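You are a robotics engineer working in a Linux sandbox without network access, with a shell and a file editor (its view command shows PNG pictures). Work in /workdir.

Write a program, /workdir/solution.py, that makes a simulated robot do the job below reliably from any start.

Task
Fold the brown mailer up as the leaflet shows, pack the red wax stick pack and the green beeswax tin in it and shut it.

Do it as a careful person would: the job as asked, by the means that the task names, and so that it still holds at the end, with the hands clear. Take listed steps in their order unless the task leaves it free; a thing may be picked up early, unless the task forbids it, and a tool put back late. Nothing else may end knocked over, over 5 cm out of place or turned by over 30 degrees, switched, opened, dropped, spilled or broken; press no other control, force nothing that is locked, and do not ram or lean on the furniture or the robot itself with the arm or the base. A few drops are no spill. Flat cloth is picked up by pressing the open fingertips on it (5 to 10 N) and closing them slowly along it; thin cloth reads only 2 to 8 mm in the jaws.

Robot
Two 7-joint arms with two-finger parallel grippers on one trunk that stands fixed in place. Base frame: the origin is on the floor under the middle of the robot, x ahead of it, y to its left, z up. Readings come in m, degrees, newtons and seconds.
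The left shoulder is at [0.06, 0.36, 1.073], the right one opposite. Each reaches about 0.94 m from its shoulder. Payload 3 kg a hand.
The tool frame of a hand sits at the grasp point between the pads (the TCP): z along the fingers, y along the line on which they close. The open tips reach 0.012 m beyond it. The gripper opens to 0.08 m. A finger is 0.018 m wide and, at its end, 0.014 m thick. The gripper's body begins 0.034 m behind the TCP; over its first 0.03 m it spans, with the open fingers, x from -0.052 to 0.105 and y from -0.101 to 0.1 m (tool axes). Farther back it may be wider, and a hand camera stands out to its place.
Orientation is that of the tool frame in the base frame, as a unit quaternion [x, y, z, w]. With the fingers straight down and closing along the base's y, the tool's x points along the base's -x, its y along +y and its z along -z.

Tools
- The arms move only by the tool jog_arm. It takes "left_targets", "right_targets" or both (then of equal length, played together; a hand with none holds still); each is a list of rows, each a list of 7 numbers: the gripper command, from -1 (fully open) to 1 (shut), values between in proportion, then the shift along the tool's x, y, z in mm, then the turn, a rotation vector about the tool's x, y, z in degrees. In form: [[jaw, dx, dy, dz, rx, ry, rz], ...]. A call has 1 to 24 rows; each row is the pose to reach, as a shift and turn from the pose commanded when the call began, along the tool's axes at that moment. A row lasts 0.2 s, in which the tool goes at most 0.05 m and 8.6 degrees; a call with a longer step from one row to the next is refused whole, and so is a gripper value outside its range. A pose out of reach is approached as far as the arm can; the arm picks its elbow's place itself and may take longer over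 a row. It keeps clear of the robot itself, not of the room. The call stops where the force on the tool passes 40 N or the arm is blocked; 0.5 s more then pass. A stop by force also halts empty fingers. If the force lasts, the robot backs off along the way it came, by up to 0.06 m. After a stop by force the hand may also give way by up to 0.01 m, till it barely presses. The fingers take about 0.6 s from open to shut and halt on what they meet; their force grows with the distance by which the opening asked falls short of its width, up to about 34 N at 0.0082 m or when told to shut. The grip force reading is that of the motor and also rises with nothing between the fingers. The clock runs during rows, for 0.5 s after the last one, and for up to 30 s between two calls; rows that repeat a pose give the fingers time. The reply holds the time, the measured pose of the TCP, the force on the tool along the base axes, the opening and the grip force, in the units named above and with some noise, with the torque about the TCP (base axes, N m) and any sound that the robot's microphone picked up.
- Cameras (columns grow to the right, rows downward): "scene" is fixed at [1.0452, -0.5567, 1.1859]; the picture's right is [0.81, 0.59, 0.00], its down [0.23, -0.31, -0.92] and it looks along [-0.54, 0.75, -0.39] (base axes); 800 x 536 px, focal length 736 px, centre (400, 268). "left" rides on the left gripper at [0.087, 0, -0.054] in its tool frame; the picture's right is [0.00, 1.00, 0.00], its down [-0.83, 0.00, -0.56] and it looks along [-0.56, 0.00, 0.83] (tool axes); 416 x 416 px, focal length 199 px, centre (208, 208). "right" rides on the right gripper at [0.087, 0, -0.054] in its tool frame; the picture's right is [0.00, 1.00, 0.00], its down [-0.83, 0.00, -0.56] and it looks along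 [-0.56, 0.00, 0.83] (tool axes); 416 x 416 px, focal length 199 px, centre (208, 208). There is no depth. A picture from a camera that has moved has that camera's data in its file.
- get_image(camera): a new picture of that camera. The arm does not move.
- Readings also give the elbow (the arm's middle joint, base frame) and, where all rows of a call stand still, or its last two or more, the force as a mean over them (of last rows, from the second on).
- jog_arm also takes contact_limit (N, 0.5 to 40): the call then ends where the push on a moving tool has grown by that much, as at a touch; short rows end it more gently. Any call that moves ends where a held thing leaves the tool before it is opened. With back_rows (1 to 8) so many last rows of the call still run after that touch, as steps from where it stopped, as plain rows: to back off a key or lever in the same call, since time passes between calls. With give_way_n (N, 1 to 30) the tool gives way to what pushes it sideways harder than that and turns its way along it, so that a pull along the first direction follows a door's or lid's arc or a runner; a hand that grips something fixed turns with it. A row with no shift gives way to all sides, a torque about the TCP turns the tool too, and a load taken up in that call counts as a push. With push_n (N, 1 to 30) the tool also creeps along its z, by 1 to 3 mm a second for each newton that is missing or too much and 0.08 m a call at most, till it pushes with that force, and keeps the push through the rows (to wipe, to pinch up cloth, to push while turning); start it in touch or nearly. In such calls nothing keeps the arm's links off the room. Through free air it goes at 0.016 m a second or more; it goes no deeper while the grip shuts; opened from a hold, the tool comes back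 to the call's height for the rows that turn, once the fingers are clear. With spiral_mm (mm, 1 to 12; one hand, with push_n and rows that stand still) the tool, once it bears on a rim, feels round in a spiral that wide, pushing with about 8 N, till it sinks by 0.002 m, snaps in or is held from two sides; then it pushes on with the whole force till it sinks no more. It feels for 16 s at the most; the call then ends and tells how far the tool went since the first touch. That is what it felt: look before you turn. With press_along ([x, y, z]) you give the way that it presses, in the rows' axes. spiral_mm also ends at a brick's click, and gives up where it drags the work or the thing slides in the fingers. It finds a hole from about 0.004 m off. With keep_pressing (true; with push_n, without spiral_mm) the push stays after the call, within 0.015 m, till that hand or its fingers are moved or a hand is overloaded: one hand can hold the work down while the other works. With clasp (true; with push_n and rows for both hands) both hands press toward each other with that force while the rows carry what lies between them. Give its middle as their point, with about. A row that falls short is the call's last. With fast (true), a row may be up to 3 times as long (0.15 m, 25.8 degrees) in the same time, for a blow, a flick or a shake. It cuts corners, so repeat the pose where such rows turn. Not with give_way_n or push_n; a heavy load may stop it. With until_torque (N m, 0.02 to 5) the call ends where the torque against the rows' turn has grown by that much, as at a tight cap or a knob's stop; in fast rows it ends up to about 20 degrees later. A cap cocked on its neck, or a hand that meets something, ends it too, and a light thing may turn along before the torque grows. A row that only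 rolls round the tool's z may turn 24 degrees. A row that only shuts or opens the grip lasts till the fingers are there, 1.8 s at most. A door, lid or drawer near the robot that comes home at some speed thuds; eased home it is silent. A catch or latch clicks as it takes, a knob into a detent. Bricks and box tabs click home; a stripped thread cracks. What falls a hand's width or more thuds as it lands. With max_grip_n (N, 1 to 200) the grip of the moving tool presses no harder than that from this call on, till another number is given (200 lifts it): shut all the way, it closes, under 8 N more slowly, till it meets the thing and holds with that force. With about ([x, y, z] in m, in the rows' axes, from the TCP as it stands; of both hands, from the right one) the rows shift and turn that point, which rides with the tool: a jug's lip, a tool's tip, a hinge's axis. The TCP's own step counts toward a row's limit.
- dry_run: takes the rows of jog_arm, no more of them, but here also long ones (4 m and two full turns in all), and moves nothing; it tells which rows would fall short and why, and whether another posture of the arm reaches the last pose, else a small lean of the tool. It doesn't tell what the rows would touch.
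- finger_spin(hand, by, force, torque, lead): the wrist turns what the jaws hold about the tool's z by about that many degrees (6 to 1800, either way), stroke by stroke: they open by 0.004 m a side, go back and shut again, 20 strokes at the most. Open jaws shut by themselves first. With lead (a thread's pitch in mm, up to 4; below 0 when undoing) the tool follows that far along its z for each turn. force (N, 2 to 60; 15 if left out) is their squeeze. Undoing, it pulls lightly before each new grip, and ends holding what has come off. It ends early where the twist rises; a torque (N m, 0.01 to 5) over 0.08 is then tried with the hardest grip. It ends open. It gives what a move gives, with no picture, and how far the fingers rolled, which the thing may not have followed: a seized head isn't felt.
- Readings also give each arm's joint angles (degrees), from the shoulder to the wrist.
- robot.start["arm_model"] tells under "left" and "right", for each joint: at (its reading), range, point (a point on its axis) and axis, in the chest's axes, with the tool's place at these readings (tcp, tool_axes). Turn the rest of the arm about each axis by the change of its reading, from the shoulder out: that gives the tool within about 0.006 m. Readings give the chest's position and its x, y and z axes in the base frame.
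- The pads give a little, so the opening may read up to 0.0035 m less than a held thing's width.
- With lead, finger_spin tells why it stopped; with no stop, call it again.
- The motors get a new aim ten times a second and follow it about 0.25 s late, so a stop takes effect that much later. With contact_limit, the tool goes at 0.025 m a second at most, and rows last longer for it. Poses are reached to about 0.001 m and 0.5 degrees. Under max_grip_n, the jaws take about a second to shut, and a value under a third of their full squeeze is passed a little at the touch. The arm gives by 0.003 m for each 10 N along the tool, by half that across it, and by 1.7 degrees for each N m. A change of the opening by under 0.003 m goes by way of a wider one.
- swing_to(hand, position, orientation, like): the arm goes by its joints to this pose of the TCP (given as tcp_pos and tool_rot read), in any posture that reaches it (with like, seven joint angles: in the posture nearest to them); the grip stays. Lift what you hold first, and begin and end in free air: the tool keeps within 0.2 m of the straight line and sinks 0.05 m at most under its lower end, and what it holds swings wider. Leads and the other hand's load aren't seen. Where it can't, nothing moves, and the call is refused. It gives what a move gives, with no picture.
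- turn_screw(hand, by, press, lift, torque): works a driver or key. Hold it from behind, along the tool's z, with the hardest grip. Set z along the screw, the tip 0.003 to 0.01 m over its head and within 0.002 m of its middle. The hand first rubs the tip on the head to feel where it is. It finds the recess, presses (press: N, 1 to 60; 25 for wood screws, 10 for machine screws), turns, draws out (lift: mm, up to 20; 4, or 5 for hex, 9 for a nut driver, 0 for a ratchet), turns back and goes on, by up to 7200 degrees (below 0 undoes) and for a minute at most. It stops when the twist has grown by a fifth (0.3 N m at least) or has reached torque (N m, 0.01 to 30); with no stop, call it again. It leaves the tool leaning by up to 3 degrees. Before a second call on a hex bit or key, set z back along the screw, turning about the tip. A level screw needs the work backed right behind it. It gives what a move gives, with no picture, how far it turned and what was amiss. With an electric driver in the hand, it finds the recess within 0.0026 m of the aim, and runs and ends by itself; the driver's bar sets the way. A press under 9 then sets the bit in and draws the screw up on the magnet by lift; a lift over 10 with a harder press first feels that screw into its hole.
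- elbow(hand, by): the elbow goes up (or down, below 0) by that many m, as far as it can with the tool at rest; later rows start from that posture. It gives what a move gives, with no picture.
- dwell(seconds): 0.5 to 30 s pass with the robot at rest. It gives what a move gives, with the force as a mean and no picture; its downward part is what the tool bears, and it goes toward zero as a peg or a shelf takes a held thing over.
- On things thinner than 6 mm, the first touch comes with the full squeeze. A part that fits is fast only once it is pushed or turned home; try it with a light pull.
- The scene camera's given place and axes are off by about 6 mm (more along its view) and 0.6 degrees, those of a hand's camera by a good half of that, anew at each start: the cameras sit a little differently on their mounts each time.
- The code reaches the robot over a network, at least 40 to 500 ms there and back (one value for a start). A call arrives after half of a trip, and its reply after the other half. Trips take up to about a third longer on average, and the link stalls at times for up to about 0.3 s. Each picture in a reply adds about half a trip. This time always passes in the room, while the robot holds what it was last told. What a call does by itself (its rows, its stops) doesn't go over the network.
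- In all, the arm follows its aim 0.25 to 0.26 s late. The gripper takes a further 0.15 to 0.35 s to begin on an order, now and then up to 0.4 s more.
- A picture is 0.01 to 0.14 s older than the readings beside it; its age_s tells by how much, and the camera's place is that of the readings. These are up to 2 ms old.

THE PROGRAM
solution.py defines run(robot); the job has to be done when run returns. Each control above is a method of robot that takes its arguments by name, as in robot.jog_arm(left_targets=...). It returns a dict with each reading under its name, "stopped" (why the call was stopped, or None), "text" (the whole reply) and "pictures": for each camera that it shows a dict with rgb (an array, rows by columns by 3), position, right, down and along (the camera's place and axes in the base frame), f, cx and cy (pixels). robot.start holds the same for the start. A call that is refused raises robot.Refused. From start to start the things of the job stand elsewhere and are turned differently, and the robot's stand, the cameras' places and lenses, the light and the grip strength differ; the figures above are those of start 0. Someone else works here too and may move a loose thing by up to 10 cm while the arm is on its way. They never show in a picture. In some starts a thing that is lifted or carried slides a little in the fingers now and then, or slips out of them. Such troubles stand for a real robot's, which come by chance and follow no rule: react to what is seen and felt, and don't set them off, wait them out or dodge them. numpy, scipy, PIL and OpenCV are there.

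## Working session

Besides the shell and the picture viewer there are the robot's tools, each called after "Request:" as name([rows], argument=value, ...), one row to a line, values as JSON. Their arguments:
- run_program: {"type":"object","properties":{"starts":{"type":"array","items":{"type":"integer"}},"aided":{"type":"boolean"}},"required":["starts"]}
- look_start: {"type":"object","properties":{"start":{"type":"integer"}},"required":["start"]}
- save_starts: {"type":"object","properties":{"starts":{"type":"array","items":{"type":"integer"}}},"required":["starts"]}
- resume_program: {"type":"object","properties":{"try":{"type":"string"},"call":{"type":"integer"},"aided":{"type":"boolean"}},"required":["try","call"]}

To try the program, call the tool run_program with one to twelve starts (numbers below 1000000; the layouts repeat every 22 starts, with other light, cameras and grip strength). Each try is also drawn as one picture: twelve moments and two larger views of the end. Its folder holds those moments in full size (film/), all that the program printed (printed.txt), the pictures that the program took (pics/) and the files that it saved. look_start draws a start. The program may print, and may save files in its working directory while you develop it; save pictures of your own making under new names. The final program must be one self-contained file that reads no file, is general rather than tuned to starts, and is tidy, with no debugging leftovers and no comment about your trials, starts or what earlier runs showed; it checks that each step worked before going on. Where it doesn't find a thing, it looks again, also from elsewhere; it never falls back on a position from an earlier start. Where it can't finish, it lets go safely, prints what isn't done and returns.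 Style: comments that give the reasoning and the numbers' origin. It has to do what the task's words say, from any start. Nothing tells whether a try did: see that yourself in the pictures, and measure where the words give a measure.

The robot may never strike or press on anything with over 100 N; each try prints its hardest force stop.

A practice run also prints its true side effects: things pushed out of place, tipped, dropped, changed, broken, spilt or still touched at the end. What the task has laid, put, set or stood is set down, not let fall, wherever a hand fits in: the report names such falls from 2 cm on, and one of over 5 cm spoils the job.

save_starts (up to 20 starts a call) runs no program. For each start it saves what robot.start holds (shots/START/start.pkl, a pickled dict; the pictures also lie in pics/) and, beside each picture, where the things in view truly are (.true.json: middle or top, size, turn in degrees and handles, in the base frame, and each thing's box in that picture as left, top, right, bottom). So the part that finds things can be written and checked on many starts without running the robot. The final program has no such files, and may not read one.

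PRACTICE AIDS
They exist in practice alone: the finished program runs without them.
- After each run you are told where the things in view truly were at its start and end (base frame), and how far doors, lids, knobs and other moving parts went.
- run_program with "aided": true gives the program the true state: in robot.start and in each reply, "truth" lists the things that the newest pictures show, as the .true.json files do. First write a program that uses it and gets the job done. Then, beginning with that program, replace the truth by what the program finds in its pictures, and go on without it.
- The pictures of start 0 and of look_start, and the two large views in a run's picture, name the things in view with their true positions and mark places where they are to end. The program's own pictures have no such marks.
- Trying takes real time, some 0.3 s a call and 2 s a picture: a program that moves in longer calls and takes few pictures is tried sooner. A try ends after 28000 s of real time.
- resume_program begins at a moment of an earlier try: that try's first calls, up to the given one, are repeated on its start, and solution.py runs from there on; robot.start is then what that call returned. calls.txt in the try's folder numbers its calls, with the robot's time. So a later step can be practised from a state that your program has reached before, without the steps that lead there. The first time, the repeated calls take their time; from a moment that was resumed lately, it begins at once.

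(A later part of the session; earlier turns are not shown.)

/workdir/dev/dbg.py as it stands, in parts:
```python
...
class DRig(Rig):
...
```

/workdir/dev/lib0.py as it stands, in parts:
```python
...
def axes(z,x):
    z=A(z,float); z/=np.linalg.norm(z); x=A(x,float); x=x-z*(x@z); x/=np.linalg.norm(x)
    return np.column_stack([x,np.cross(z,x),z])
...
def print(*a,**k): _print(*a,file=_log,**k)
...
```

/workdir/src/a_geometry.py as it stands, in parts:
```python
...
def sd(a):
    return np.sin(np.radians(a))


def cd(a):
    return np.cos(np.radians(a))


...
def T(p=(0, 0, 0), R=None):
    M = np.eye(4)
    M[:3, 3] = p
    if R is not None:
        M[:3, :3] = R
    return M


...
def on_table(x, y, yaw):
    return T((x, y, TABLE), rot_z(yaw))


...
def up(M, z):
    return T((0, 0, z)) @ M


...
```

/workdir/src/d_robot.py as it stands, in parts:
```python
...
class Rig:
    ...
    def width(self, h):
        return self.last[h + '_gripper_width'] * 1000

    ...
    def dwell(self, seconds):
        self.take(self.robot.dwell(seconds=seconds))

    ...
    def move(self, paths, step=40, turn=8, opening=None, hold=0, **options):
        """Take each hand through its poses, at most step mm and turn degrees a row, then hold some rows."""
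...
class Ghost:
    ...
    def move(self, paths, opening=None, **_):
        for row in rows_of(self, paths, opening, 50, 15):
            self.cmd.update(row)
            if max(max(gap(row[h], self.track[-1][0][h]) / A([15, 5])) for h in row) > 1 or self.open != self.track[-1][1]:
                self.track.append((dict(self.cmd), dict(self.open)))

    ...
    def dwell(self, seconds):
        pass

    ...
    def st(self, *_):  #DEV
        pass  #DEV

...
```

```bash
cd /workdir; cat dev/P dev/O; cat src/h_job.py; sed -n 165,190p runs/097_start3033/calls.txt | cut -c1-200
```

```text
#!/bin/bash
{ cat <<E
import sys, os
os.environ['OMP_NUM_THREADS']=os.environ['OPENBLAS_NUM_THREADS']='1'
sys.path.insert(0,'/workdir/dev')
from probe import *
def run(robot):
E
sed 's/^/    /'; } > /workdir/solution.py
#!/bin/bash
cd /workdir; date; d=$(ls -d runs/* | tail -1); echo $d; cat $d/log.txt; tail -5 $d/printed.txt
from g_track import *  #DEV


# ---------------------------------------------------------------------------------------------
# The job
# ---------------------------------------------------------------------------------------------

class Moved(Amiss):
    """The thing is no longer where the step was planned for."""


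def glance(g):
    views = [g.view(name) for name in g.cameras]
    g.record('glance')  #DEV
    return views


def look_round(g, thing, expect={}):
    """Look for a thing from above, with the hands turned this way and that."""
    views = []
    for azimuth in (65, 135, 100):
        if go(g, stations(g, azimuth)):
            views += glance(g)
            if track(g, thing, views, expect, within=450):
                return
    raise Stop(f'{thing.name} is nowhere to be seen')


def observe(g, thing, expect={}):
    """Find a thing again, and see whether the others on the table are still in their places."""
    views = glance(g)
    if not track(g, thing, views, expect):
        look_round(g, thing, expect)
    for t in (g.box, *g.goods):
        if t not in (thing, g.held) and t['z'] == 0:
            track(g, t, views, sure=True)


def perform(g, thing, step, ways, avoid=(), near=(), arrived=None, ample=AMPLE, least=-3):
    """Do a step on a thing in the first of its ways whose margin is ample, else in the best; gives that way.

    The step gets the thing's pose, which is corrected by a last look once the hands are there."""
    M = thing.pose
    blocks = [b for t in avoid for b in t.blocks()]

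    def look_again():
        views = glance(g)
        # If it fails to show twice running, and was found in between, it is only hidden by the hands.
        missed_before, thing.missed = thing.missed, not track(g, thing, views)
        if thing.missed and not missed_before or (gap(M, thing.pose) > A([15, 6])).any():
            raise Moved(f'{thing.name} is not where it was')
        for good in avoid:
            place = good.pose
            if good is not g.box and track(g, good, views, sure=True) and gap(place, good.pose)[0] > 15:
                raise Moved(f'{good.name} is not where it was')
        M[:] = thing.pose
        if arrived:
            arrived(views)

    def options():
        poor = []
        for way in ways:
            if len(poor) == 16:
                break
            ghost = Ghost(g, step, M, *way)
            swept = ghost.swept()
            if block_gap(g.fixed, swept) > 0 and block_gap(blocks, swept) > g.berth * (thing is g.box):
                found = plans(g, ghost, [*blocks, *near])
                option = found[0][0], [joints for margin, joints in found if margin > min(found[0][0] - 5, 8)], way
                if option[0] >= ample:
                    yield option
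                elif option[0] > least:
                    poor.append(option)
        yield from sorted(poor, key=lambda o: -o[0])

    for margin, g.postures, way in options():
        g.begin(step, M, margin, way)  #DEV
        g.arrived = look_again
        try:
            step(g, M, *way)
            return way
        except Blocked:
            continue
        finally:
            g.arrived = None
    raise Blocked(f'{thing.name} is out of reach')


def go(g, ways):
    """Take the hands to the first set of poses that is within reach and clear."""
    for poses in ways:
        ghost = Ghost(g, lambda ghost: ghost.enter(poses))
        g.postures = [joints for margin, joints in plans(g, ghost) if margin > 8]
        if g.postures and block_gap(g.fixed, ghost.swept()) > 25:
            try:
                g.enter(poses)
                return True
            except Blocked:
                continue
    return False


def retreat(g):
    """Let go of the card and draw both hands back and up out of whatever they touch."""
    for h in HANDS:
        g.cmd[h] = g.cmd[h] if max(gap(g.cmd[h], g.pose(h))) < 20 else g.pose(h)
    low = [h for h in HANDS if g.pose(h)[2, 3] < TABLE + 235]
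    for h in sorted(low, key=lambda h: np.linalg.norm(g.force(h))):
        try:
            F = g.force(h)
            g.nudge(h, F / 2.5 + F / max(np.linalg.norm(F), 2) * 4, step=3)
            if g.held is None and g.open[h] < 50 and g.width(h) > 2:  # springy card between the fingers would come along
                g.move({h: g.cmd[h]}, opening=80, hold=3, max_grip_n=200)
            g.nudge(h, -25 * g.cmd[h][:3, 2], step=6)
            g.nudge(h, (0, 0, max(20, TABLE + 150 - g.cmd[h][2, 3])), step=20)
        except Amiss:
            continue


def stations(g, azimuth):
    """Pairs of poses from which both hand cameras see the table, turned outward by about azimuth."""
    centre = apply(g.box.pose, (0, 60, 0)) * (1, .5, 1)
    for back, turn in itertools.product((0, 60, 120, 180), (0, -15, 15)):
        way = {h: A([-cd(azimuth + turn), s * sd(azimuth + turn), 0]) for h, s in zip(HANDS, (1, -1))}
        yield {h: T(centre + (-back, 190 * np.sign(d[1]), 250) + (70 * d[0], 0, 0), axes(DOWN, d)) for h, d in way.items()}


def survey(g):
    """Find everything. Seen from hands that are turned differently, the flat blank also calibrates the cameras."""
    views = [g.view(name, picture) for name, picture in g.robot.start['pictures'].items()]
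    locate_all(g, views)
    for azimuth in (65, 135):
        if go(g, stations(g, azimuth)):
            views += glance(g)
    locate_all(g, views)
    for thing in (g.box, *g.goods):
        if not track(g, thing, views):
            look_round(g, thing)


def moves_to(g, here, place, shape):
    """The step that moves a mailer of this shape, and its ways. They bulge as far as it takes to swing the card past the leaflet."""
    outline = outline_balls(shape)
    bow = max((-d * g.table[:3, 1] for d in (0, 15, 30, 45, 60)),
              key=lambda bow: min(12, *(block_gap(g.fixed, carried(course(here, place, bow, t), outline)) for t in np.linspace(.1, .9, 9))))
    if shape.get('front', 0) < 40:
        turns = sorted(itertools.product((270, 180, 0, 90), repeat=2), key=lambda t: (t[0] != 270) + (t[1] != 270))
        best = 1 if wrap(yaw_of(place) - yaw_of(here)) < 0 else -1  # these corners turn it by the flaps' long edges
        return slide_blank, [(place, bow, h, t, sense) for t in turns for sense in (best, -best) for h in HANDS]
    if shape.get(('outer', -1), 0) < 80:
        return drag_by_front, [(place, bow, h, m, shape['front']) for h in HANDS[::-1] for m in (1, -1)]
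    return drag_by_side, [(place, bow, h, m) for h, m in ANY_SIDE if shape.get(('outer', m), 0) >= 80]


def differs(a, b):
    return (gap(a, b) > A([14, 4])).any()


def low_ones(balls):
    """The spheres that would touch a good on the table."""
    return balls[balls[:, 2] - balls[:, 3] < TABLE + 26]


def ground_crossed(g, here, place, shape, start=0):
    """Spheres round all that passes low over the table while the mailer is moved."""
    outline = outline_balls(shape, 3)
    if not differs(here, place):
        return low_ones(carried(here, outline))
    step, (way, *_) = moves_to(g, here, place, shape)
    balls = [carried(course(here, *way[:2], t), outline) for t in np.linspace(start, 1, 12)]
    return low_ones(np.vstack([*balls, Ghost(g, step, here, *way).swept()]))


def ground_needed(g, stage, here, shape):
    """The same for bringing the mailer to a stage and folding it there. The goods are packed before the last."""
    zones = [carried(stage.place, fold.zone(g, fold.way)[0]) for fold in stage.folds if stage is not g.stages[-1]]
    return low_ones(np.vstack([ground_crossed(g, here, stage.place, shape), *zones]))


def turns_for(good):
    """The turns about a good at which a hand can grip it."""
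    return (0, 180) if good.colour == 'red' else range(0, 360, 45)


def reaches(h, p, lean=0):
    """Whether a hand gets to a place on the table: 775 from its shoulder if it points down, less a margin."""
    return np.linalg.norm(p[..., :2] - (60, 360 if h == 'left' else -360), axis=-1) < 755 + 240 * sd(lean)


def grips(good, *places, leans=(0, LEAN)):
    """The hands, turns and leans with which a good may be gripped at all of these places."""
    for lean, h in itertools.product(leans, HANDS if places[-1][1, 3] > 0 else HANDS[::-1]):
        for turn in turns_for(good):
            outward_by = [(M[:3, :3] @ (cd(turn), sd(turn), 0))[:2] @ unit(M[:2, 3] - (60, 360 if h == 'left' else -360)) for M in places]
            if all(reaches(h, M[:3, 3], lean * k) for M, k in zip(places, outward_by)) and (not lean or min(outward_by) > 0):
                yield h, turn, lean


def rim_of(good, spacing=25):
    points = np.vstack([rim(good.outline, spacing)[0], good.outline])
    return np.c_[points, np.zeros(len(points))]


def gaps_to(balls, more=None):
    """A function that tells how far points on the table are from the spheres, seen from above, or from more."""
    plan = np.ones((600, 600), np.uint8)  # 3 mm cells, from x = -300 and y = -900 on
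    for x, y, _, r in balls:
        cv2.circle(plan, (round(y / 3) + 300, round(x / 3) + 100), round(r / 3), 0, -1)
    field = 3 * np.minimum(cv2.distanceTransform(plan, cv2.DIST_L2, 5), 600)
    return lambda p: np.minimum(map_coordinates(field, (p[..., 0] / 3 + 100, p[..., 1] / 3 + 300), order=1, mode='nearest'),
                                more(p) if more else np.inf)


def box_blocks(g, B):
    """Blocks round the mailer as it is folded now, if it stood at B."""
    return [(B @ inv(g.box.pose) @ F, half) for F, half in g.box.blocks()]


def can_fetch(g, good, M, blocks, leans=(0,)):
    """Whether a hand gets at a good that lies at M among these blocks."""
    ghosts = (Ghost(g, grip, M, good, h, turn, offset_on(good, lean), lean) for h, turn, lean in grips(good, M, leans=leans))
    return any(block_gap(g.fixed + blocks, ghost.swept()) > 3 and plans(g, ghost, blocks)[0][0] > 8 for ghost in ghosts)


def open_box(B):
    return upright_lid(B) + [(B @ T((0, 0, 32)), A([90, 53, 32]))]


def carry_height(g, good, mate, spot):
    """A good may slip, so it is carried low; it may also sag in the fingers, so it passes things by 25 mm."""
    path = np.c_[np.linspace(good.pose[:3, 3], spot, 20), np.full(20, np.linalg.norm(good.outline, axis=1).max())]
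    if g.box['front'] > 10 and block_gap(g.box.blocks()[1:], path + (0, 0, 60, 0)) < 15:
        return 88
    return 43 if block_gap(mate.blocks(), path) < 15 else 30 if block_gap(g.box.blocks(), path) < 15 else 16


def ways_aside(g, good, mate, needed, later, choosy):
    """Ways to carry a good to places off the ground needed now, those that stay free longest first."""
    yaws = good['yaw'] + np.arange(-90, 90, 15) if good.colour == 'red' else good['yaw'] + A([0, 45, -45])
    spots = apply(g.table, grid(*(np.arange(-h, h, 8) for h in TABLE_HALF)).reshape(-1, 3))
    spots = spots[np.any([reaches(h, spots, 0 if choosy else 20) & reaches(h, good.pose[:3, 3], LEAN) for h in HANDS], 0)]
    rims = spots[:, None, None] + A([rim_of(good) @ rot_z(yaw).T for yaw in yaws])
    edge = (TABLE_HALF - np.abs(apply(inv(g.table), rims)[..., :2])).min((2, 3))
    beside = gaps_to(np.c_[apply(mate.pose, rim_of(mate)), np.full(len(rim_of(mate)), 15)])
    now, then, apart = (gaps(rims).min(2) for gaps in (needed, later, beside))
    behind = A([block_gap(g.fixed, A([*p, 45])) for p in up(np.eye(4), 40)[:3, 3] + spots])[:, None]
    merit = np.minimum(now, 20) + 4 * np.minimum(then, 14) + np.minimum(apart, 25) + 1.5 * np.minimum(edge, 30) \
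        + np.minimum(behind, 40) / 2 - np.linalg.norm(spots - good.pose[:3, 3], axis=1)[:, None] / 15 - np.abs(yaws - good['yaw']) / 20
    if choosy:  # behind the standing lid it is hard to get at
        x, y, _ = apply(inv(g.stages[-1].place), spots).T
        merit -= 30 * ((np.abs(x) < 190) & (y > 40))[:, None]
    merit[(now < g.berth + 6) | (apart < 3) | (edge < 12) | (behind < 5)] = -np.inf
    for _ in range(30 if merit.size else 0):
        i, j = np.unravel_index(merit.argmax(), merit.shape)
        if merit[i, j] == -np.inf:
            break
        g.aside = f'   aside {good.colour} now {now[i, j]:.0f} then {then[i, j]:.0f} apart {apart[i, j]:.0f} edge {edge[i, j]:.0f}'  #DEV
        there = on_table(*spots[i, :2], yaws[j])
        useless = choosy and not can_fetch(g, good, there, open_box(g.stages[-1].place))
        alike = np.abs(yaws - yaws[j]) < (100 if useless and good.colour == 'green' else 25)
        merit[np.ix_(np.linalg.norm(spots - spots[i], axis=1) < 30 + 10 * useless, alike)] = -np.inf
        if useless:
            continue
        height = carry_height(g, good, mate, spots[i])
        for way in grips(good, good.pose, there):
            yield there, good, *way, height


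def move_box(g, place):
    perform(g, g.box, *moves_to(g, g.box.pose, place, g.box.shape), [t for t in g.goods if t['z'] == 0])
    g.box.put_at(place)
    observe(g, g.box)


def on_ground(g, gaps, good):
    return good['z'] == 0 and gaps(apply(good.pose, rim_of(good, 10))).min() < g.berth + 2.5


def shift_box(g, places):
    """Move the mailer to the first of these places that it gets to as the goods lie."""
    here = g.box.pose
    for B in places:
        ground = gaps_to(ground_crossed(g, here, B, g.box.shape, .2))
        if not any(on_ground(g, ground, t) for t in g.goods):
            with contextlib.suppress(Blocked):
                return move_box(g, B)
    raise Blocked('the mailer cannot be moved')


def places_off(g, good, leans):
    """Places for the mailer that leave room to grip a good which now lies too near it."""
    here, outline = g.box.pose, outline_balls(g.box.shape)
    for far, way, turn in itertools.product((40, 80, 120, 160), range(0, 360, 30), (0, 20, -20)):
        B = T((far * cd(way), far * sd(way), 0)) @ here @ T(R=rot_z(turn))
        if inside_table(g, apply(B, grid((-88, 88), (-51, 51)))) > 15 and block_gap(g.fixed, carried(B, outline)) > 15 \
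                and can_fetch(g, good, good.pose, open_box(B) if len(g.stages) == 1 else box_blocks(g, B), leans):
            yield B


def places_on_way(g):
    """Places for the mailer on its way to that of the stage, the farthest first."""
    here = g.box.pose
    _, ((place, bow, *_), *_) = moves_to(g, here, g.stages[0].place, g.box.shape)
    return [B for share in (.8, .65, .5, .35, .2) for B in [course(here, place, bow, share)] if differs(here, B)]


def carry_off(g, good, needed, choosy):
    """Set a good down off the ground that is needed now; if choosy, where it can be fetched for packing."""
    mate, = (t for t in g.goods if t is not good)
    later = [ground_needed(g, b, a.place, b.shape) for a, b in zip(g.stages, g.stages[1:])]
    later = gaps_to(np.vstack([np.empty((0, 4)), *later]), needed)
    try:
        perform(g, good, set_aside, ways_aside(g, good, mate, needed, later, choosy), (mate, g.box))
    except Blocked:
        return False
    g.note(g.aside)  #DEV
    observe(g, good)
    return True


def put_aside(g, good, needed):
    mate, = (t for t in g.goods if t is not good)
    if not can_fetch(g, good, good.pose, g.box.blocks(), (0, LEAN)):
        return shift_box(g, places_off(g, good, (0, LEAN)))
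    if not can_fetch(g, good, good.pose, g.box.blocks() + mate.blocks(), (0, LEAN)):
        good, mate = mate, good
        needed = gaps_to(np.c_[mate.pose[None, :3, 3], 90], needed)
    if carry_off(g, good, needed, True):
        return
    if len(g.stages) == 1:  # it has to be packed from where it lies, so the mailer makes room
        if not can_fetch(g, good, good.pose, open_box(g.box.pose)):
            shift_box(g, places_off(g, good, (0,)))
        g.stages[0].place = g.box.pose
    elif not carry_off(g, good, needed, False):
        shift_box(g, places_on_way(g))  # some ground comes free behind it


def set_down(g):
    """Lower the good that is held till it meets something, and let go."""
    h = g.grasp[0]
    with contextlib.suppress(Amiss):
        g.nudge(h, (0, 0, TABLE + GRIP_HEIGHT - g.cmd[h][2, 3]), step=5, contact_limit=6)
    release(g, h, g.held.width + 10)


def recover(g, trouble, keep=False):
    """Get the hands clear after a trouble. A good that is still held is set down, unless it is to be kept."""
    print('Trouble:', trouble)
    g.note('TROUBLE', trouble)  #DEV
    if g.held:
        g.dwell(1)  # empty fingers close
        if g.width(g.grasp[0]) < g.held.width - 8:
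            out_of_hand(g)
        elif not keep:
            set_down(g)
    if not isinstance(trouble, (Moved, Blocked)):
        retreat(g)
    elif isinstance(trouble, Blocked):
        go(g, [REST])


def prepare(g):
    """Bring the mailer to the place of the stage that is due, with the goods out of the way."""
    plan_places(g)
    stage = g.stages[0]
    for attempt in range(10):
        needed = gaps_to(ground_needed(g, stage, g.box.pose, g.box.shape))
        in_way = [t for t in g.goods if on_ground(g, needed, t)]
        if stage is g.stages[-1] and not in_way:
            in_way = [t for t in g.goods if t['z'] == 0 and not can_fetch(g, t, t.pose, open_box(stage.place))]
        # A hand has to lean to reach a far good, which it can't once the lid stands in between.
        far = [t for t in g.goods if not any(reaches(h, t.pose[:3, 3]) for h in HANDS)]
        try:
            if in_way:
                put_aside(g, in_way[attempt % len(in_way)], needed)
            elif differs(g.box.pose, stage.place) and g.box['tilt'] < 10:
                try:
                    move_box(g, stage.place)
                except Blocked:
                    if attempt == 0:
                        raise
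                    shift_box(g, places_on_way(g))  # no one posture of the arms lasts the whole way
            elif not any(carry_off(g, good, needed, True) for good in far):
                return
        except Amiss as trouble:
            recover(g, trouble)
            for thing in (g.box, *in_way, *far):
                observe(g, thing)
    raise Stop('there is no room to work on the mailer')


def is_made(g, fold):
    return all(g.box[k] >= a for k, a in fold.least.items()) and g.box['tilt'] + g.box['back'] >= .6 * fold.leaves.get('tilt', -90)


def check_fold(g, fold, clicked):
    """Look at what a fold has left, and tell whether that will do."""
    expect = fold.leaves
    if fold.step is roll_side:
        # Pictures can hardly tell a latched wall from one that stands half open, but the tab clicks.
        m = fold.way[1]
        if clicked:
            g.box.latch(m)
            g.box.put_at(g.box.pose @ T((-15 * m, 0, 0)))  # the pinch has drawn the wall to the hand's middle
        expect = {} if clicked else {('outer', m): 88, ('top', m): 48, ('inner', m): 104}
    before = dict(g.box.state)
    observe(g, g.box, expect)
    if not is_made(g, fold) and fold.step is not roll_side:
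        g.box.state.update({k: before.get(k, 0) for k in expect})
        look_round(g, g.box, expect)
    g.st('after', fold.name)  #DEV
    return is_made(g, fold)


def make_fold(g, fold):
    clicks, g.failures = g.clicks, 0
    for _ in range(7):
        ways = sorted(fold.ways, key=lambda way: way != fold.way)
        try:
            perform(g, g.box, fold.step, ways, [t for t in g.goods if t['z'] == 0], fold.near(g.box.pose))
            trusted = True
        except Amiss as trouble:
            recover(g, trouble)
            if isinstance(trouble, (Moved, Blocked)):
                observe(g, g.box)
                g.stages[0].place = None
                prepare(g)
                continue
            # A crease that wasn't bent right over can look nearly done, so these are simply made again.
            trusted = fold.step not in (crease_back, crease_front, fold_ear, square_walls, fold_wing, shut_lid) or g.failures > 3
        if check_fold(g, fold, g.clicks > clicks) and trusted:
            return
        g.failures += 1
        g.not_done(fold)  #DEV
    raise Stop(f'{fold.name} would not fold')


def is_packed(g, good):
    x, y, _ = apply(inv(g.box.pose), good.pose[:3, 3])
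    return abs(x) < 60 and abs(y) < 28


def ways_to_box(g, good, mate, hands):
    """Ways to fetch a good: with little turning, and lifted as near to the mailer as can be."""
    B = g.box.pose
    here = apply(inv(B), good.pose[:3, 3])
    corner = A([195 * np.sign(here[0]), -35, 0] if here[1] > -100 else [np.clip(here[0], -100, 100), -130, 0])
    vias = [p for p in np.linspace(corner, here, 4)[:-1] if inside_table(g, apply(B, p)) > 30] + [here]
    turns = sorted(turns_for(good), key=lambda turn: abs(wrap(good['yaw'] + turn - yaw_of(B) + 90)))[:4]
    for h, via, turn in itertools.product(hands, vias, turns):
        yield good, h, turn, B, via[:2], corner[:2], carry_height(g, good, mate, apply(B, via))


def pack(g, good):
    mate, = (t for t in g.goods if t is not good)
    for _ in range(7):
        try:
            if g.held is None:
                good.state['z'] = CARD * is_packed(g, good)
                observe(g, good)
                good.state['z'] = CARD * is_packed(g, good)
                if is_packed(g, good):
                    return
                hands = sorted(HANDS, key=lambda h: (h == 'left') != (good['y'] > -60))
                hands = [h for h in hands if margin_of(g, upright_lid(g.box.pose), lay_in, g.box.pose, good, h, [0]) > 5]
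                try:
                    perform(g, good, fetch, ways_to_box(g, good, mate, hands), (mate, g.box), ample=10, least=5)
                except Blocked:  # the arm will have to change its posture on the way
                    perform(g, good, pick_up, [(good, h, t) for h in hands for t in turns_for(good)], (mate, g.box))
            shift = [0]
            perform(g, g.box, lay_in, [(good, g.grasp[0], shift)], near=upright_lid(g.box.pose),
                    arrived=lambda views: shift.insert(0, slid(g, views)))
        except Amiss as trouble:
            recover(g, trouble, keep=True)
            observe(g, g.box)
            if g.held is None:
                observe(g, good)
                if not is_packed(g, good):
                    prepare(g)
    raise Stop(f'{good.name} could not be packed')


def do_job(g):
    survey(g)
    while g.stages:
        stage = g.stages[0]
        prepare(g)
        while stage is g.stages[-1] and g.to_pack:
            pack(g, g.to_pack[0])
            g.to_pack.pop(0)
            stage.place = None
            prepare(g)
        while stage.folds:
            if g.ends_before(stage.folds[0]): return  #DEV
            make_fold(g, stage.folds[0])
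            stage.strike_off()
        g.stages.pop(0)


def run(robot):
    g = Rig(robot)
    g.stages, g.to_pack = make_stages(), list(g.goods)
    try:
        do_job(g)
        go(g, [REST])
    except Exception as trouble:  # whatever it is, the hands have to end empty and clear
        g.failed(trouble)  #DEV
        todo = [f'folding {fold.name}' for stage in g.stages for fold in stage.folds] + [f'packing {good.name}' for good in g.to_pack]
        if todo:
            print(f'Stopped: {trouble}. Not done:', ', '.join(dict.fromkeys(todo)))
        with contextlib.suppress(Amiss, robot.Refused):
            if g.held:
                set_down(g)
            retreat(g)
165 262.5 s get_image
166 262.6 s get_image
167 266.2 s swing_to
168 268.1 s swing_to
169 269.1 s jog_arm
170 271.2 s swing_to
171 272.7 s jog_arm
172 272.8 s get_image
173 272.9 s get_image
174 273.0 s get_image
175 275.3 s jog_arm
176 278.2 s jog_arm
177 281.8 s jog_arm
178 283.1 s jog_arm
179 284.7 s jog_arm
180 284.8 s get_image
181 284.9 s get_image
182 285.1 s get_image
183 288.7 s swing_to
184 290.7 s swing_to
185 291.7 s jog_arm
186 291.8 s get_image
187 291.9 s get_image
188 292.0 s get_image
189 295.9 s swing_to
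190 298.4 s swing_to
```

```bash
cd /workdir/dev; ./P <<'E'
g=DRig(robot); h='right'; a=68.7
grasp,clear=(T((25,-51.5-r*cd(a),1.5+r*sd(a)),axes((0,cd(a),-sd(a)),(1,0,0))) for r in (40,80))
B2=on_table(574.3,-59.8,-70); g.B=B2; g.cmd[h]=B2@grasp
g.st('start')
g.move({h: g.cmd[h]}, opening=36)
g.st('opened %.1f'%g.width(h))
g.dwell(1)
g.st('dwelt %.1f'%g.width(h))
g.move({h: [B2 @ clear, up(B2 @ clear, 60)]}, step=25, max_grip_n=200)
g.st('away')
E
```

```text
(no output)
```

Request:
resume_program(try="097_start3033", call=177, aided=true)

```text
start 3033: the program ran to its end; ended at 286 s after 3 calls; force stops 0; side effects: kit box front is still touched; picture: runs/101_start3033/film.png
truly, at the start (base frame, m): brown mailer middle [0.543, -0.065, 0.741], turned -58.0 degrees; red wax stick pack middle [0.535, 0.209, 0.748], turned -169.0 degrees; brown mailer inside top [0.547, -0.063, 0.743], turned -58.0 degrees; green beeswax tin middle [0.387, 0.039, 0.749], turned 51.0 degrees; brown mailer right outer wall middle [0.605, -0.166, 0.741], turned to -0.0 degrees (shut 90.0, open 0.0); brown mailer right front ear middle [0.531, -0.198, 0.741], turned to -0.0 degrees (shut 90.0, open 0.0); brown mailer right wall top middle [0.623, -0.195, 0.741], turned to -0.0 degrees (shut 90.0, open 0.0); brown mailer right inner wall middle [0.64, -0.223, 0.741], turned to -0.0 degrees (shut 90.0, open 0.0); brown mailer front wall middle [0.474, -0.107, 0.741], turned to 0.0 degrees (shut 90.0, open 0.0); brown mailer right back ear middle [0.668, -0.114, 0.741], turned to 0.0 degrees (shut 90.0, open 0.0); brown mailer back wall middle [0.613, -0.022, 0.741], turned to -0.0 degrees (shut 90.0, open 0.0); mailer leaflet middle [0.863, 0.161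, 0.887], turned -45.0 degrees; brown mailer left lid wing middle [0.63, 0.105, 0.741], turned to 0.0 degrees (shut 90.0, open 0.0); brown mailer right lid wing middle [0.734, -0.064, 0.741], turned to 0.0 degrees (shut 90.0, open 0.0); brown mailer left back ear middle [0.556, 0.069, 0.741], turned to 0.0 degrees (shut 90.0, open 0.0); brown mailer left front ear middle [0.418, -0.015, 0.741], turned to -0.0 degrees (shut 90.0, open 0.0)
truly, at the end (base frame, m): brown mailer middle [0.486, -0.093, 0.806], turned -70.0 degrees; red wax stick pack middle [0.56, 0.236, 0.748], turned 162.0 degrees; brown mailer inside top [0.489, -0.092, 0.802], turned -70.0 degrees; green beeswax tin middle [0.595, 0.303, 0.749], turned 51.0 degrees; brown mailer front wall middle [0.493, -0.09, 0.88], turned to 51.0 degrees (shut 90.0, open 0.0); brown mailer right front ear middle [0.529, -0.192, 0.879], turned to 0.0 degrees (shut 90.0, open 0.0); brown mailer right outer wall middle [0.527, -0.204, 0.806], turned to 0.0 degrees (shut 90.0, open 0.0); brown mailer left front ear middle [0.456, 0.011, 0.879], turned to 0.0 degrees (shut 90.0, open 0.0); brown mailer back wall middle [0.526, -0.078, 0.754], turned to 74.6 degrees (shut 90.0, open 0.0); brown mailer right wall top middle [0.538, -0.236, 0.806], turned to -0.4 degrees (shut 90.0, open 0.0); brown mailer right back ear middle [0.561, -0.179, 0.748], turned to -15.0 degrees (shut 90.0, open 0.0); brown mailer left outer wall middle [0.446, 0.019, 0.806], turned to 0.1 degrees (shut 90.0, open 0.0); brown mailer lid middle [0.602, -0.051, 0.751], turned to 0.4 degrees (shut 90.0, open 0.0); brown mailer right inner wall middle [0.55, -0.267, 0.806], turned to 0.4 degrees (shut 90.0, open 0.0); brown mailer right lid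 wing middle [0.635, -0.144, 0.751], turned to 0.3 degrees (shut 90.0, open 0.0); brown mailer left back ear middle [0.488, 0.022, 0.749], turned to -15.2 degrees (shut 90.0, open 0.0)
truly, parts that move: brown mailer right outer wall turns from 90 (shut) to 0 (open) degrees: -0 at the start, -0 to 0.1 on the way, 0 at the end; brown mailer right front ear turns from 90 (shut) to 0 (open) degrees: -0 at the start, -0 to -0 on the way, 0 at the end; brown mailer right wall top turns from 90 (shut) to 0 (open) degrees: -0 at the start, -0.4 to -0 on the way, -0.4 at the end; brown mailer right inner wall turns from 90 (shut) to 0 (open) degrees: -0 at the start, -0 to 0.4 on the way, 0.4 at the end; brown mailer front wall turns from 90 (shut) to 0 (open) degrees: 0 at the start, 0 to 69.6 on the way, 51 at the end; brown mailer right back ear turns from 90 (shut) to 0 (open) degrees: 0 at the start, -17 to 0 on the way, -15 at the end; brown mailer back wall turns from 90 (shut) to 0 (open) degrees: -0 at the start, -0 to 89.3 on the way, 74.6 at the end; brown mailer left lid wing turns from 90 (shut) to 0 (open) degrees: 0 at the start, 0 to 0.5 on the way, 0.5 at the end
```

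```bash
cd /workdir/dev; ./O
```

```text
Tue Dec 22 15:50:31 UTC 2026
runs/101_start3033
[0] 282s start r(25,-65,38|0,0,-1) F=69 B=87 lbe=-17 rbe=-17 box(0,-0,0) t1
[1] 283s opened 35.9 r(25,-65,38|-0,0,-0) B=83 box(0,12,0) t3
[2] 285s dwelt 35.9 r(25,-65,38|-0,-0,-0)  box(0,12,0) t3
[3] 286s away r(25,-80,136|-0,0,-1) F=51 B=-2 lbe=-15 rbe=-15 box(0,-135,0) t77
```

```bash
cd /workdir/dev; ./P <<'E'
from PIL import Image
g=DRig(robot); h='right'; a=68.7
grasp,clear=(T((25,-51.5-r*cd(a),1.5+r*sd(a)),axes((0,cd(a),-sd(a)),(1,0,0))) for r in (40,80))
B2=on_table(574.3,-59.8,-70); g.B=B2; g.cmd[h]=B2@grasp
g.st('start')
p0=robot.get_image(camera='right')['pictures']['right']['rgb']
g.move({h: g.cmd[h]}, opening=36, max_grip_n=200)
g.st('opened %.1f'%g.width(h))
p1=robot.get_image(camera='right')['pictures']['right']['rgb']
s1=robot.get_image(camera='scene')['pictures']['scene']['rgb']
g.move({h: g.cmd[h]}, opening=8)
g.st('shut %.1f'%g.width(h))
g.move({h: g.cmd[h]}, opening=36)
g.st('opened %.1f'%g.width(h))
p2=robot.get_image(camera='right')['pictures']['right']['rgb']
Image.fromarray(np.hstack([p0,p1,p2])).resize((1872,624)).save('/tmp/stuck.png')
g.move({h: [B2 @ clear, up(B2 @ clear, 60)]}, step=25, max_grip_n=200)
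g.st('away')
E
```

```text
(no output)
```

Request:
resume_program(try="097_start3033", call=177, aided=true)

```text
start 3033: the program ran to its end; ended at 288 s after 8 calls; force stops 0; side effects: none; picture: runs/102_start3033/film.png
truly, at the start (base frame, m): brown mailer middle [0.543, -0.065, 0.741], turned -58.0 degrees; red wax stick pack middle [0.535, 0.209, 0.748], turned -169.0 degrees; brown mailer inside top [0.547, -0.063, 0.743], turned -58.0 degrees; green beeswax tin middle [0.387, 0.039, 0.749], turned 51.0 degrees; brown mailer right outer wall middle [0.605, -0.166, 0.741], turned to -0.0 degrees (shut 90.0, open 0.0); brown mailer right front ear middle [0.531, -0.198, 0.741], turned to -0.0 degrees (shut 90.0, open 0.0); brown mailer right wall top middle [0.623, -0.195, 0.741], turned to -0.0 degrees (shut 90.0, open 0.0); brown mailer right inner wall middle [0.64, -0.223, 0.741], turned to -0.0 degrees (shut 90.0, open 0.0); brown mailer front wall middle [0.474, -0.107, 0.741], turned to 0.0 degrees (shut 90.0, open 0.0); brown mailer right back ear middle [0.668, -0.114, 0.741], turned to 0.0 degrees (shut 90.0, open 0.0); brown mailer back wall middle [0.613, -0.022, 0.741], turned to -0.0 degrees (shut 90.0, open 0.0); mailer leaflet middle [0.863, 0.161, 0.887], turned -45.0 degrees; brown mailer left lid wing middle [0.63, 0.105, 0.741], turned to 0.0 degrees (shut 90.0, open 0.0); brown mailer right lid wing middle [0.734, -0.064, 0.741], turned to 0.0 degrees (shut 90.0, open 0.0); brown mailer left back ear middle [0.556, 0.069, 0.741], turned to 0.0 degrees (shut 90.0, open 0.0); brown mailer left front ear middle [0.418, -0.015, 0.741], turned to -0.0 degrees (shut 90.0, open 0.0)
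truly, at the end (base frame, m): brown mailer middle [0.585, -0.056, 0.741], turned -70.0 degrees; red wax stick pack middle [0.56, 0.236, 0.748], turned 162.0 degrees; brown mailer inside top [0.589, -0.055, 0.743], turned -70.0 degrees; green beeswax tin middle [0.595, 0.303, 0.749], turned 51.0 degrees; brown mailer front wall middle [0.527, -0.077, 0.77], turned to 69.1 degrees (shut 90.0, open 0.0); brown mailer right front ear middle [0.564, -0.178, 0.769], turned to 0.0 degrees (shut 90.0, open 0.0); brown mailer lid middle [0.644, -0.034, 0.852], turned to 0.8 degrees (shut 90.0, open 0.0); brown mailer tuck flap middle [0.65, -0.032, 0.928], turned to 1.3 degrees (shut 90.0, open 0.0); brown mailer right lid wing middle [0.678, -0.128, 0.852], turned to 0.3 degrees (shut 90.0, open 0.0); brown mailer left front ear middle [0.49, 0.024, 0.769], turned to 0.0 degrees (shut 90.0, open 0.0); brown mailer back wall middle [0.637, -0.037, 0.772], turned to 83.8 degrees (shut 90.0, open 0.0); brown mailer right outer wall middle [0.626, -0.168, 0.742], turned to 0.1 degrees (shut 90.0, open 0.0); brown mailer left lid wing middle [0.61, 0.059, 0.852], turned to 0.5 degrees (shut 90.0, open 0.0); brown mailer right back ear middle [0.679, -0.135, 0.77], turned to -17.0 degrees (shut 90.0, open 0.0); brown mailer right wall top middle [0.638, -0.199, 0.742], turned to -0.4 degrees (shut 90.0, open 0.0); brown mailer left outer wall middle [0.544, 0.056, 0.742], turned to 0.1 degrees (shut 90.0, open 0.0)
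truly, parts that move: brown mailer right outer wall turns from 90 (shut) to 0 (open) degrees: -0 at the start, -0 to 0.1 on the way, 0.1 at the end; brown mailer right front ear turns from 90 (shut) to 0 (open) degrees: -0 at the start, -0 to -0 on the way, 0 at the end; brown mailer right wall top turns from 90 (shut) to 0 (open) degrees: -0 at the start, -0.4 to -0 on the way, -0.4 at the end; brown mailer right inner wall turns from 90 (shut) to 0 (open) degrees: -0 at the start, -0 to 0.4 on the way, 0.4 at the end; brown mailer front wall turns from 90 (shut) to 0 (open) degrees: 0 at the start, 0 to 69.6 on the way, 69.1 at the end; brown mailer right back ear turns from 90 (shut) to 0 (open) degrees: 0 at the start, -17 to 0 on the way, -17 at the end; brown mailer back wall turns from 90 (shut) to 0 (open) degrees: -0 at the start, -0 to 89.3 on the way, 83.8 at the end; brown mailer left lid wing turns from 90 (shut) to 0 (open) degrees: 0 at the start, 0 to 0.5 on the way, 0.5 at the end
```

```bash
cd /workdir/dev; ./O; ls /tmp/stuck.png; ls $(ls -d /workdir/runs/* | tail -1)/pics
```

```text
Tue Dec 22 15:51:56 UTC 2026
runs/102_start3033
[0] 282s start r(25,-65,38|0,0,-1) F=69 B=87 lbe=-17 rbe=-17 box(0,-0,0) t1
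[1] 283s opened 35.5 r(25,-65,38|0,0,0) B=83 box(0,12,0) t3
[2] 285s shut 7.3 r(25,-65,38|0,0,0)  box(0,1,0) t1
[3] 286s opened 36.4 r(25,-65,38|0,-0,-0)  box(0,11,0)
[4] 288s away r(25,-80,136|1,0,0)  box(0,11,0)
/tmp/stuck.png
211_right.json
211_right.png
213_right.json
213_right.png
214_scene.json
214_scene.png
217_right.json
217_right.png
```

View /tmp/stuck.png

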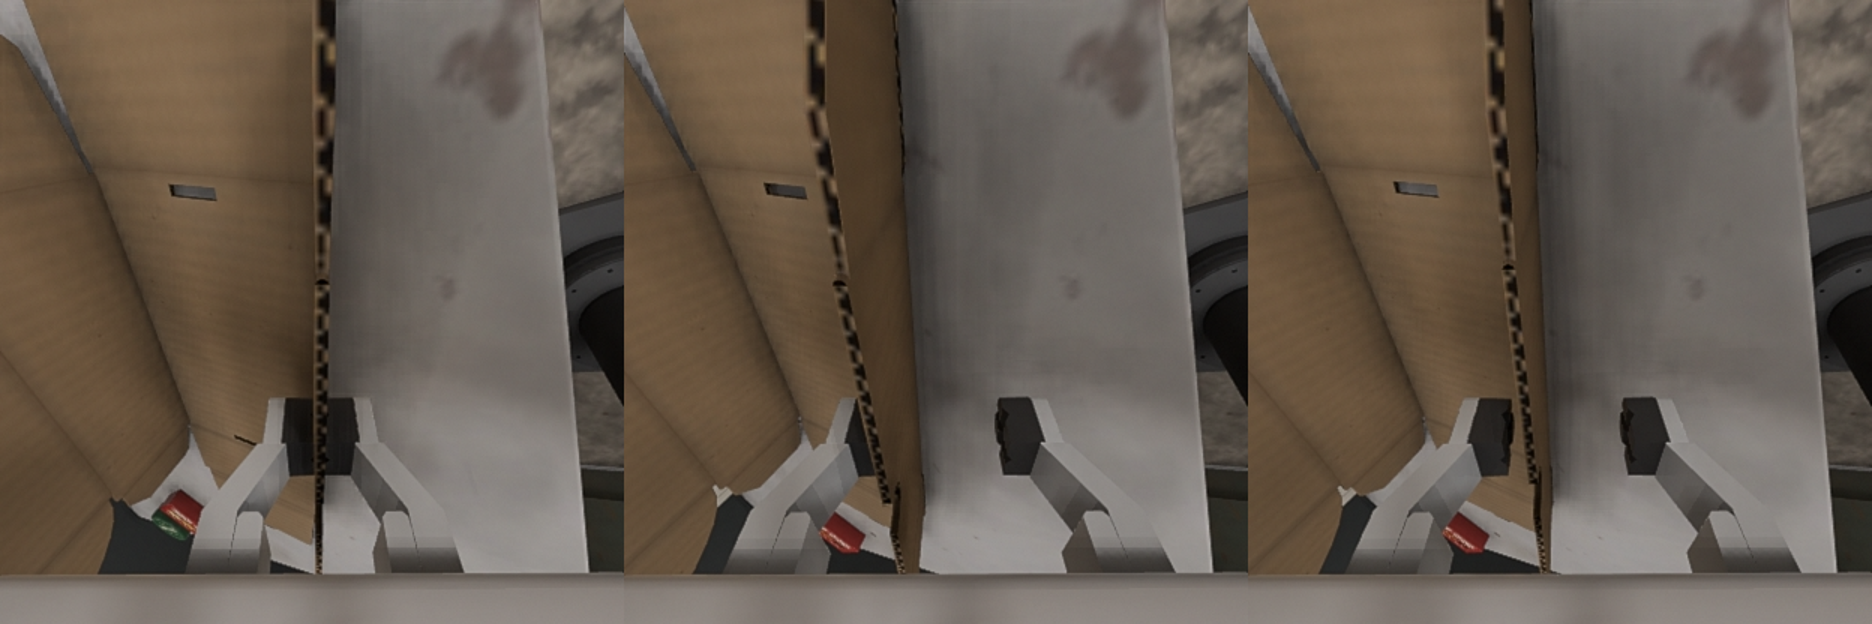

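```bash
cd /workdir/dev; ./P <<'E'
g=DRig(robot); h='right'; a=68.7
grasp,clear=(T((25,-51.5-r*cd(a),1.5+r*sd(a)),axes((0,cd(a),-sd(a)),(1,0,0))) for r in (40,80))
B2=on_table(574.3,-59.8,-70); g.B=B2; g.cmd[h]=B2@grasp
g.st('start')
g.move({h: g.cmd[h]}, opening=36, max_grip_n=200)
g.st('opened %.1f'%g.width(h))
print(g.last['text'])
for k in range(8):
    g.dwell(1)
    g.st('dwelt %.1f'%g.width(h))
g.move({h: g.cmd[h]}, opening=70)
g.st('wide %.1f'%g.width(h))
g.move({h: [B2 @ clear, up(B2 @ clear, 60)]}, step=25, max_grip_n=200)
g.st('away')
E
```

```text
(no output)
```

Request:
resume_program(try="097_start3033", call=177, aided=true)

```text
start 3033: the program ran to its end; ended at 299 s after 11 calls; force stops 0; side effects: none; picture: runs/103_start3033/film.png
truly, at the start (base frame, m): brown mailer middle [0.543, -0.065, 0.741], turned -58.0 degrees; red wax stick pack middle [0.535, 0.209, 0.748], turned -169.0 degrees; brown mailer inside top [0.547, -0.063, 0.743], turned -58.0 degrees; green beeswax tin middle [0.387, 0.039, 0.749], turned 51.0 degrees; brown mailer right outer wall middle [0.605, -0.166, 0.741], turned to -0.0 degrees (shut 90.0, open 0.0); brown mailer right front ear middle [0.531, -0.198, 0.741], turned to -0.0 degrees (shut 90.0, open 0.0); brown mailer right wall top middle [0.623, -0.195, 0.741], turned to -0.0 degrees (shut 90.0, open 0.0); brown mailer right inner wall middle [0.64, -0.223, 0.741], turned to -0.0 degrees (shut 90.0, open 0.0); brown mailer front wall middle [0.474, -0.107, 0.741], turned to 0.0 degrees (shut 90.0, open 0.0); brown mailer right back ear middle [0.668, -0.114, 0.741], turned to 0.0 degrees (shut 90.0, open 0.0); brown mailer back wall middle [0.613, -0.022, 0.741], turned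 to -0.0 degrees (shut 90.0, open 0.0); mailer leaflet middle [0.863, 0.161, 0.887], turned -45.0 degrees; brown mailer left lid wing middle [0.63, 0.105, 0.741], turned to 0.0 degrees (shut 90.0, open 0.0); brown mailer right lid wing middle [0.734, -0.064, 0.741], turned to 0.0 degrees (shut 90.0, open 0.0); brown mailer left back ear middle [0.556, 0.069, 0.741], turned to 0.0 degrees (shut 90.0, open 0.0); brown mailer left front ear middle [0.418, -0.015, 0.741], turned to -0.0 degrees (shut 90.0, open 0.0)
truly, at the end (base frame, m): brown mailer middle [0.571, -0.061, 0.741], turned -70.0 degrees; red wax stick pack middle [0.56, 0.236, 0.748], turned 162.0 degrees; brown mailer inside top [0.575, -0.06, 0.743], turned -70.0 degrees; green beeswax tin middle [0.595, 0.303, 0.749], turned 51.0 degrees; brown mailer front wall middle [0.512, -0.083, 0.769], turned to 66.7 degrees (shut 90.0, open 0.0); brown mailer right front ear middle [0.548, -0.184, 0.768], turned to 0.0 degrees (shut 90.0, open 0.0); brown mailer lid middle [0.631, -0.04, 0.852], turned to 0.8 degrees (shut 90.0, open 0.0); brown mailer tuck flap middle [0.638, -0.037, 0.928], turned to 1.3 degrees (shut 90.0, open 0.0); brown mailer right lid wing middle [0.664, -0.133, 0.852], turned to 0.3 degrees (shut 90.0, open 0.0); brown mailer back wall middle [0.623, -0.043, 0.772], turned to 83.4 degrees (shut 90.0, open 0.0); brown mailer left front ear middle [0.476, 0.019, 0.768], turned to 0.0 degrees (shut 90.0, open 0.0); brown mailer right outer wall middle [0.611, -0.173, 0.742], turned to 0.0 degrees (shut 90.0, open 0.0); brown mailer left lid wing middle [0.597, 0.054, 0.852], turned to 0.5 degrees (shut 90.0, open 0.0); brown mailer right back ear middle [0.665, -0.141, 0.77], turned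 to -15.7 degrees (shut 90.0, open 0.0); brown mailer right wall top middle [0.623, -0.205, 0.742], turned to -0.4 degrees (shut 90.0, open 0.0); brown mailer left outer wall middle [0.531, 0.051, 0.742], turned to 0.0 degrees (shut 90.0, open 0.0)
truly, parts that move: brown mailer right outer wall turns from 90 (shut) to 0 (open) degrees: -0 at the start, -0 to 0.1 on the way, 0 at the end; brown mailer right front ear turns from 90 (shut) to 0 (open) degrees: -0 at the start, -0 to -0 on the way, 0 at the end; brown mailer right wall top turns from 90 (shut) to 0 (open) degrees: -0 at the start, -0.4 to -0 on the way, -0.4 at the end; brown mailer right inner wall turns from 90 (shut) to 0 (open) degrees: -0 at the start, -0 to 0.4 on the way, 0.4 at the end; brown mailer front wall turns from 90 (shut) to 0 (open) degrees: 0 at the start, 0 to 69.6 on the way, 66.7 at the end; brown mailer right back ear turns from 90 (shut) to 0 (open) degrees: 0 at the start, -17 to 0 on the way, -15.7 at the end; brown mailer back wall turns from 90 (shut) to 0 (open) degrees: -0 at the start, -0 to 89.3 on the way, 83.4 at the end; brown mailer left lid wing turns from 90 (shut) to 0 (open) degrees: 0 at the start, 0 to 0.5 on the way, 0.5 at the end
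t: 283.1
left_tcp_pos: [0.405, 0.3446, 1.0221]
left_tool_rot: [0.461, 0.887, 0.001, 0.002]
left_ft_force: [0.5, 0.2, -0.7]
left_mean force: [-0.14, 0.18, 0.06]
left_moment: [0.03, 0.02, -0.02]
left_gripper_width: 0.0
left_finger_force: 31.3
left_joint angles: [-101.6, 82.7, 117.5, 152.0, -62.3, 95.8, -1.3]
left_elbow: [0.0703, 0.6763, 1.1502]
right_tcp_pos: [0.5174, -0.1072, 0.7896]
right_tool_rot: [0.806, -0.563, 0.105, -0.151]
right_ft_force: [0.6, -0.1, 0.4]
right_mean force: [0.05, 0.08, -0.1]
right_moment: [0.05, 0.05, 0.03]
right_gripper_width: 0.0359
right_finger_force: 0.0
right_joint angles: [-37.2, 49.8, 57.6, 132.3, -104.4, 34.3, -9.6]
right_elbow: [0.3178, -0.4681, 1.2408]
right joints allow a turn about the tool's z of: [140.0, -200.0]
chest position: [0.0, 0.0001, 1.0732]
chest axes: [[1.0, 0.0, 0.0], [0.0, 1.0, 0.0], [0.0, 0.0, 1.0]]
```

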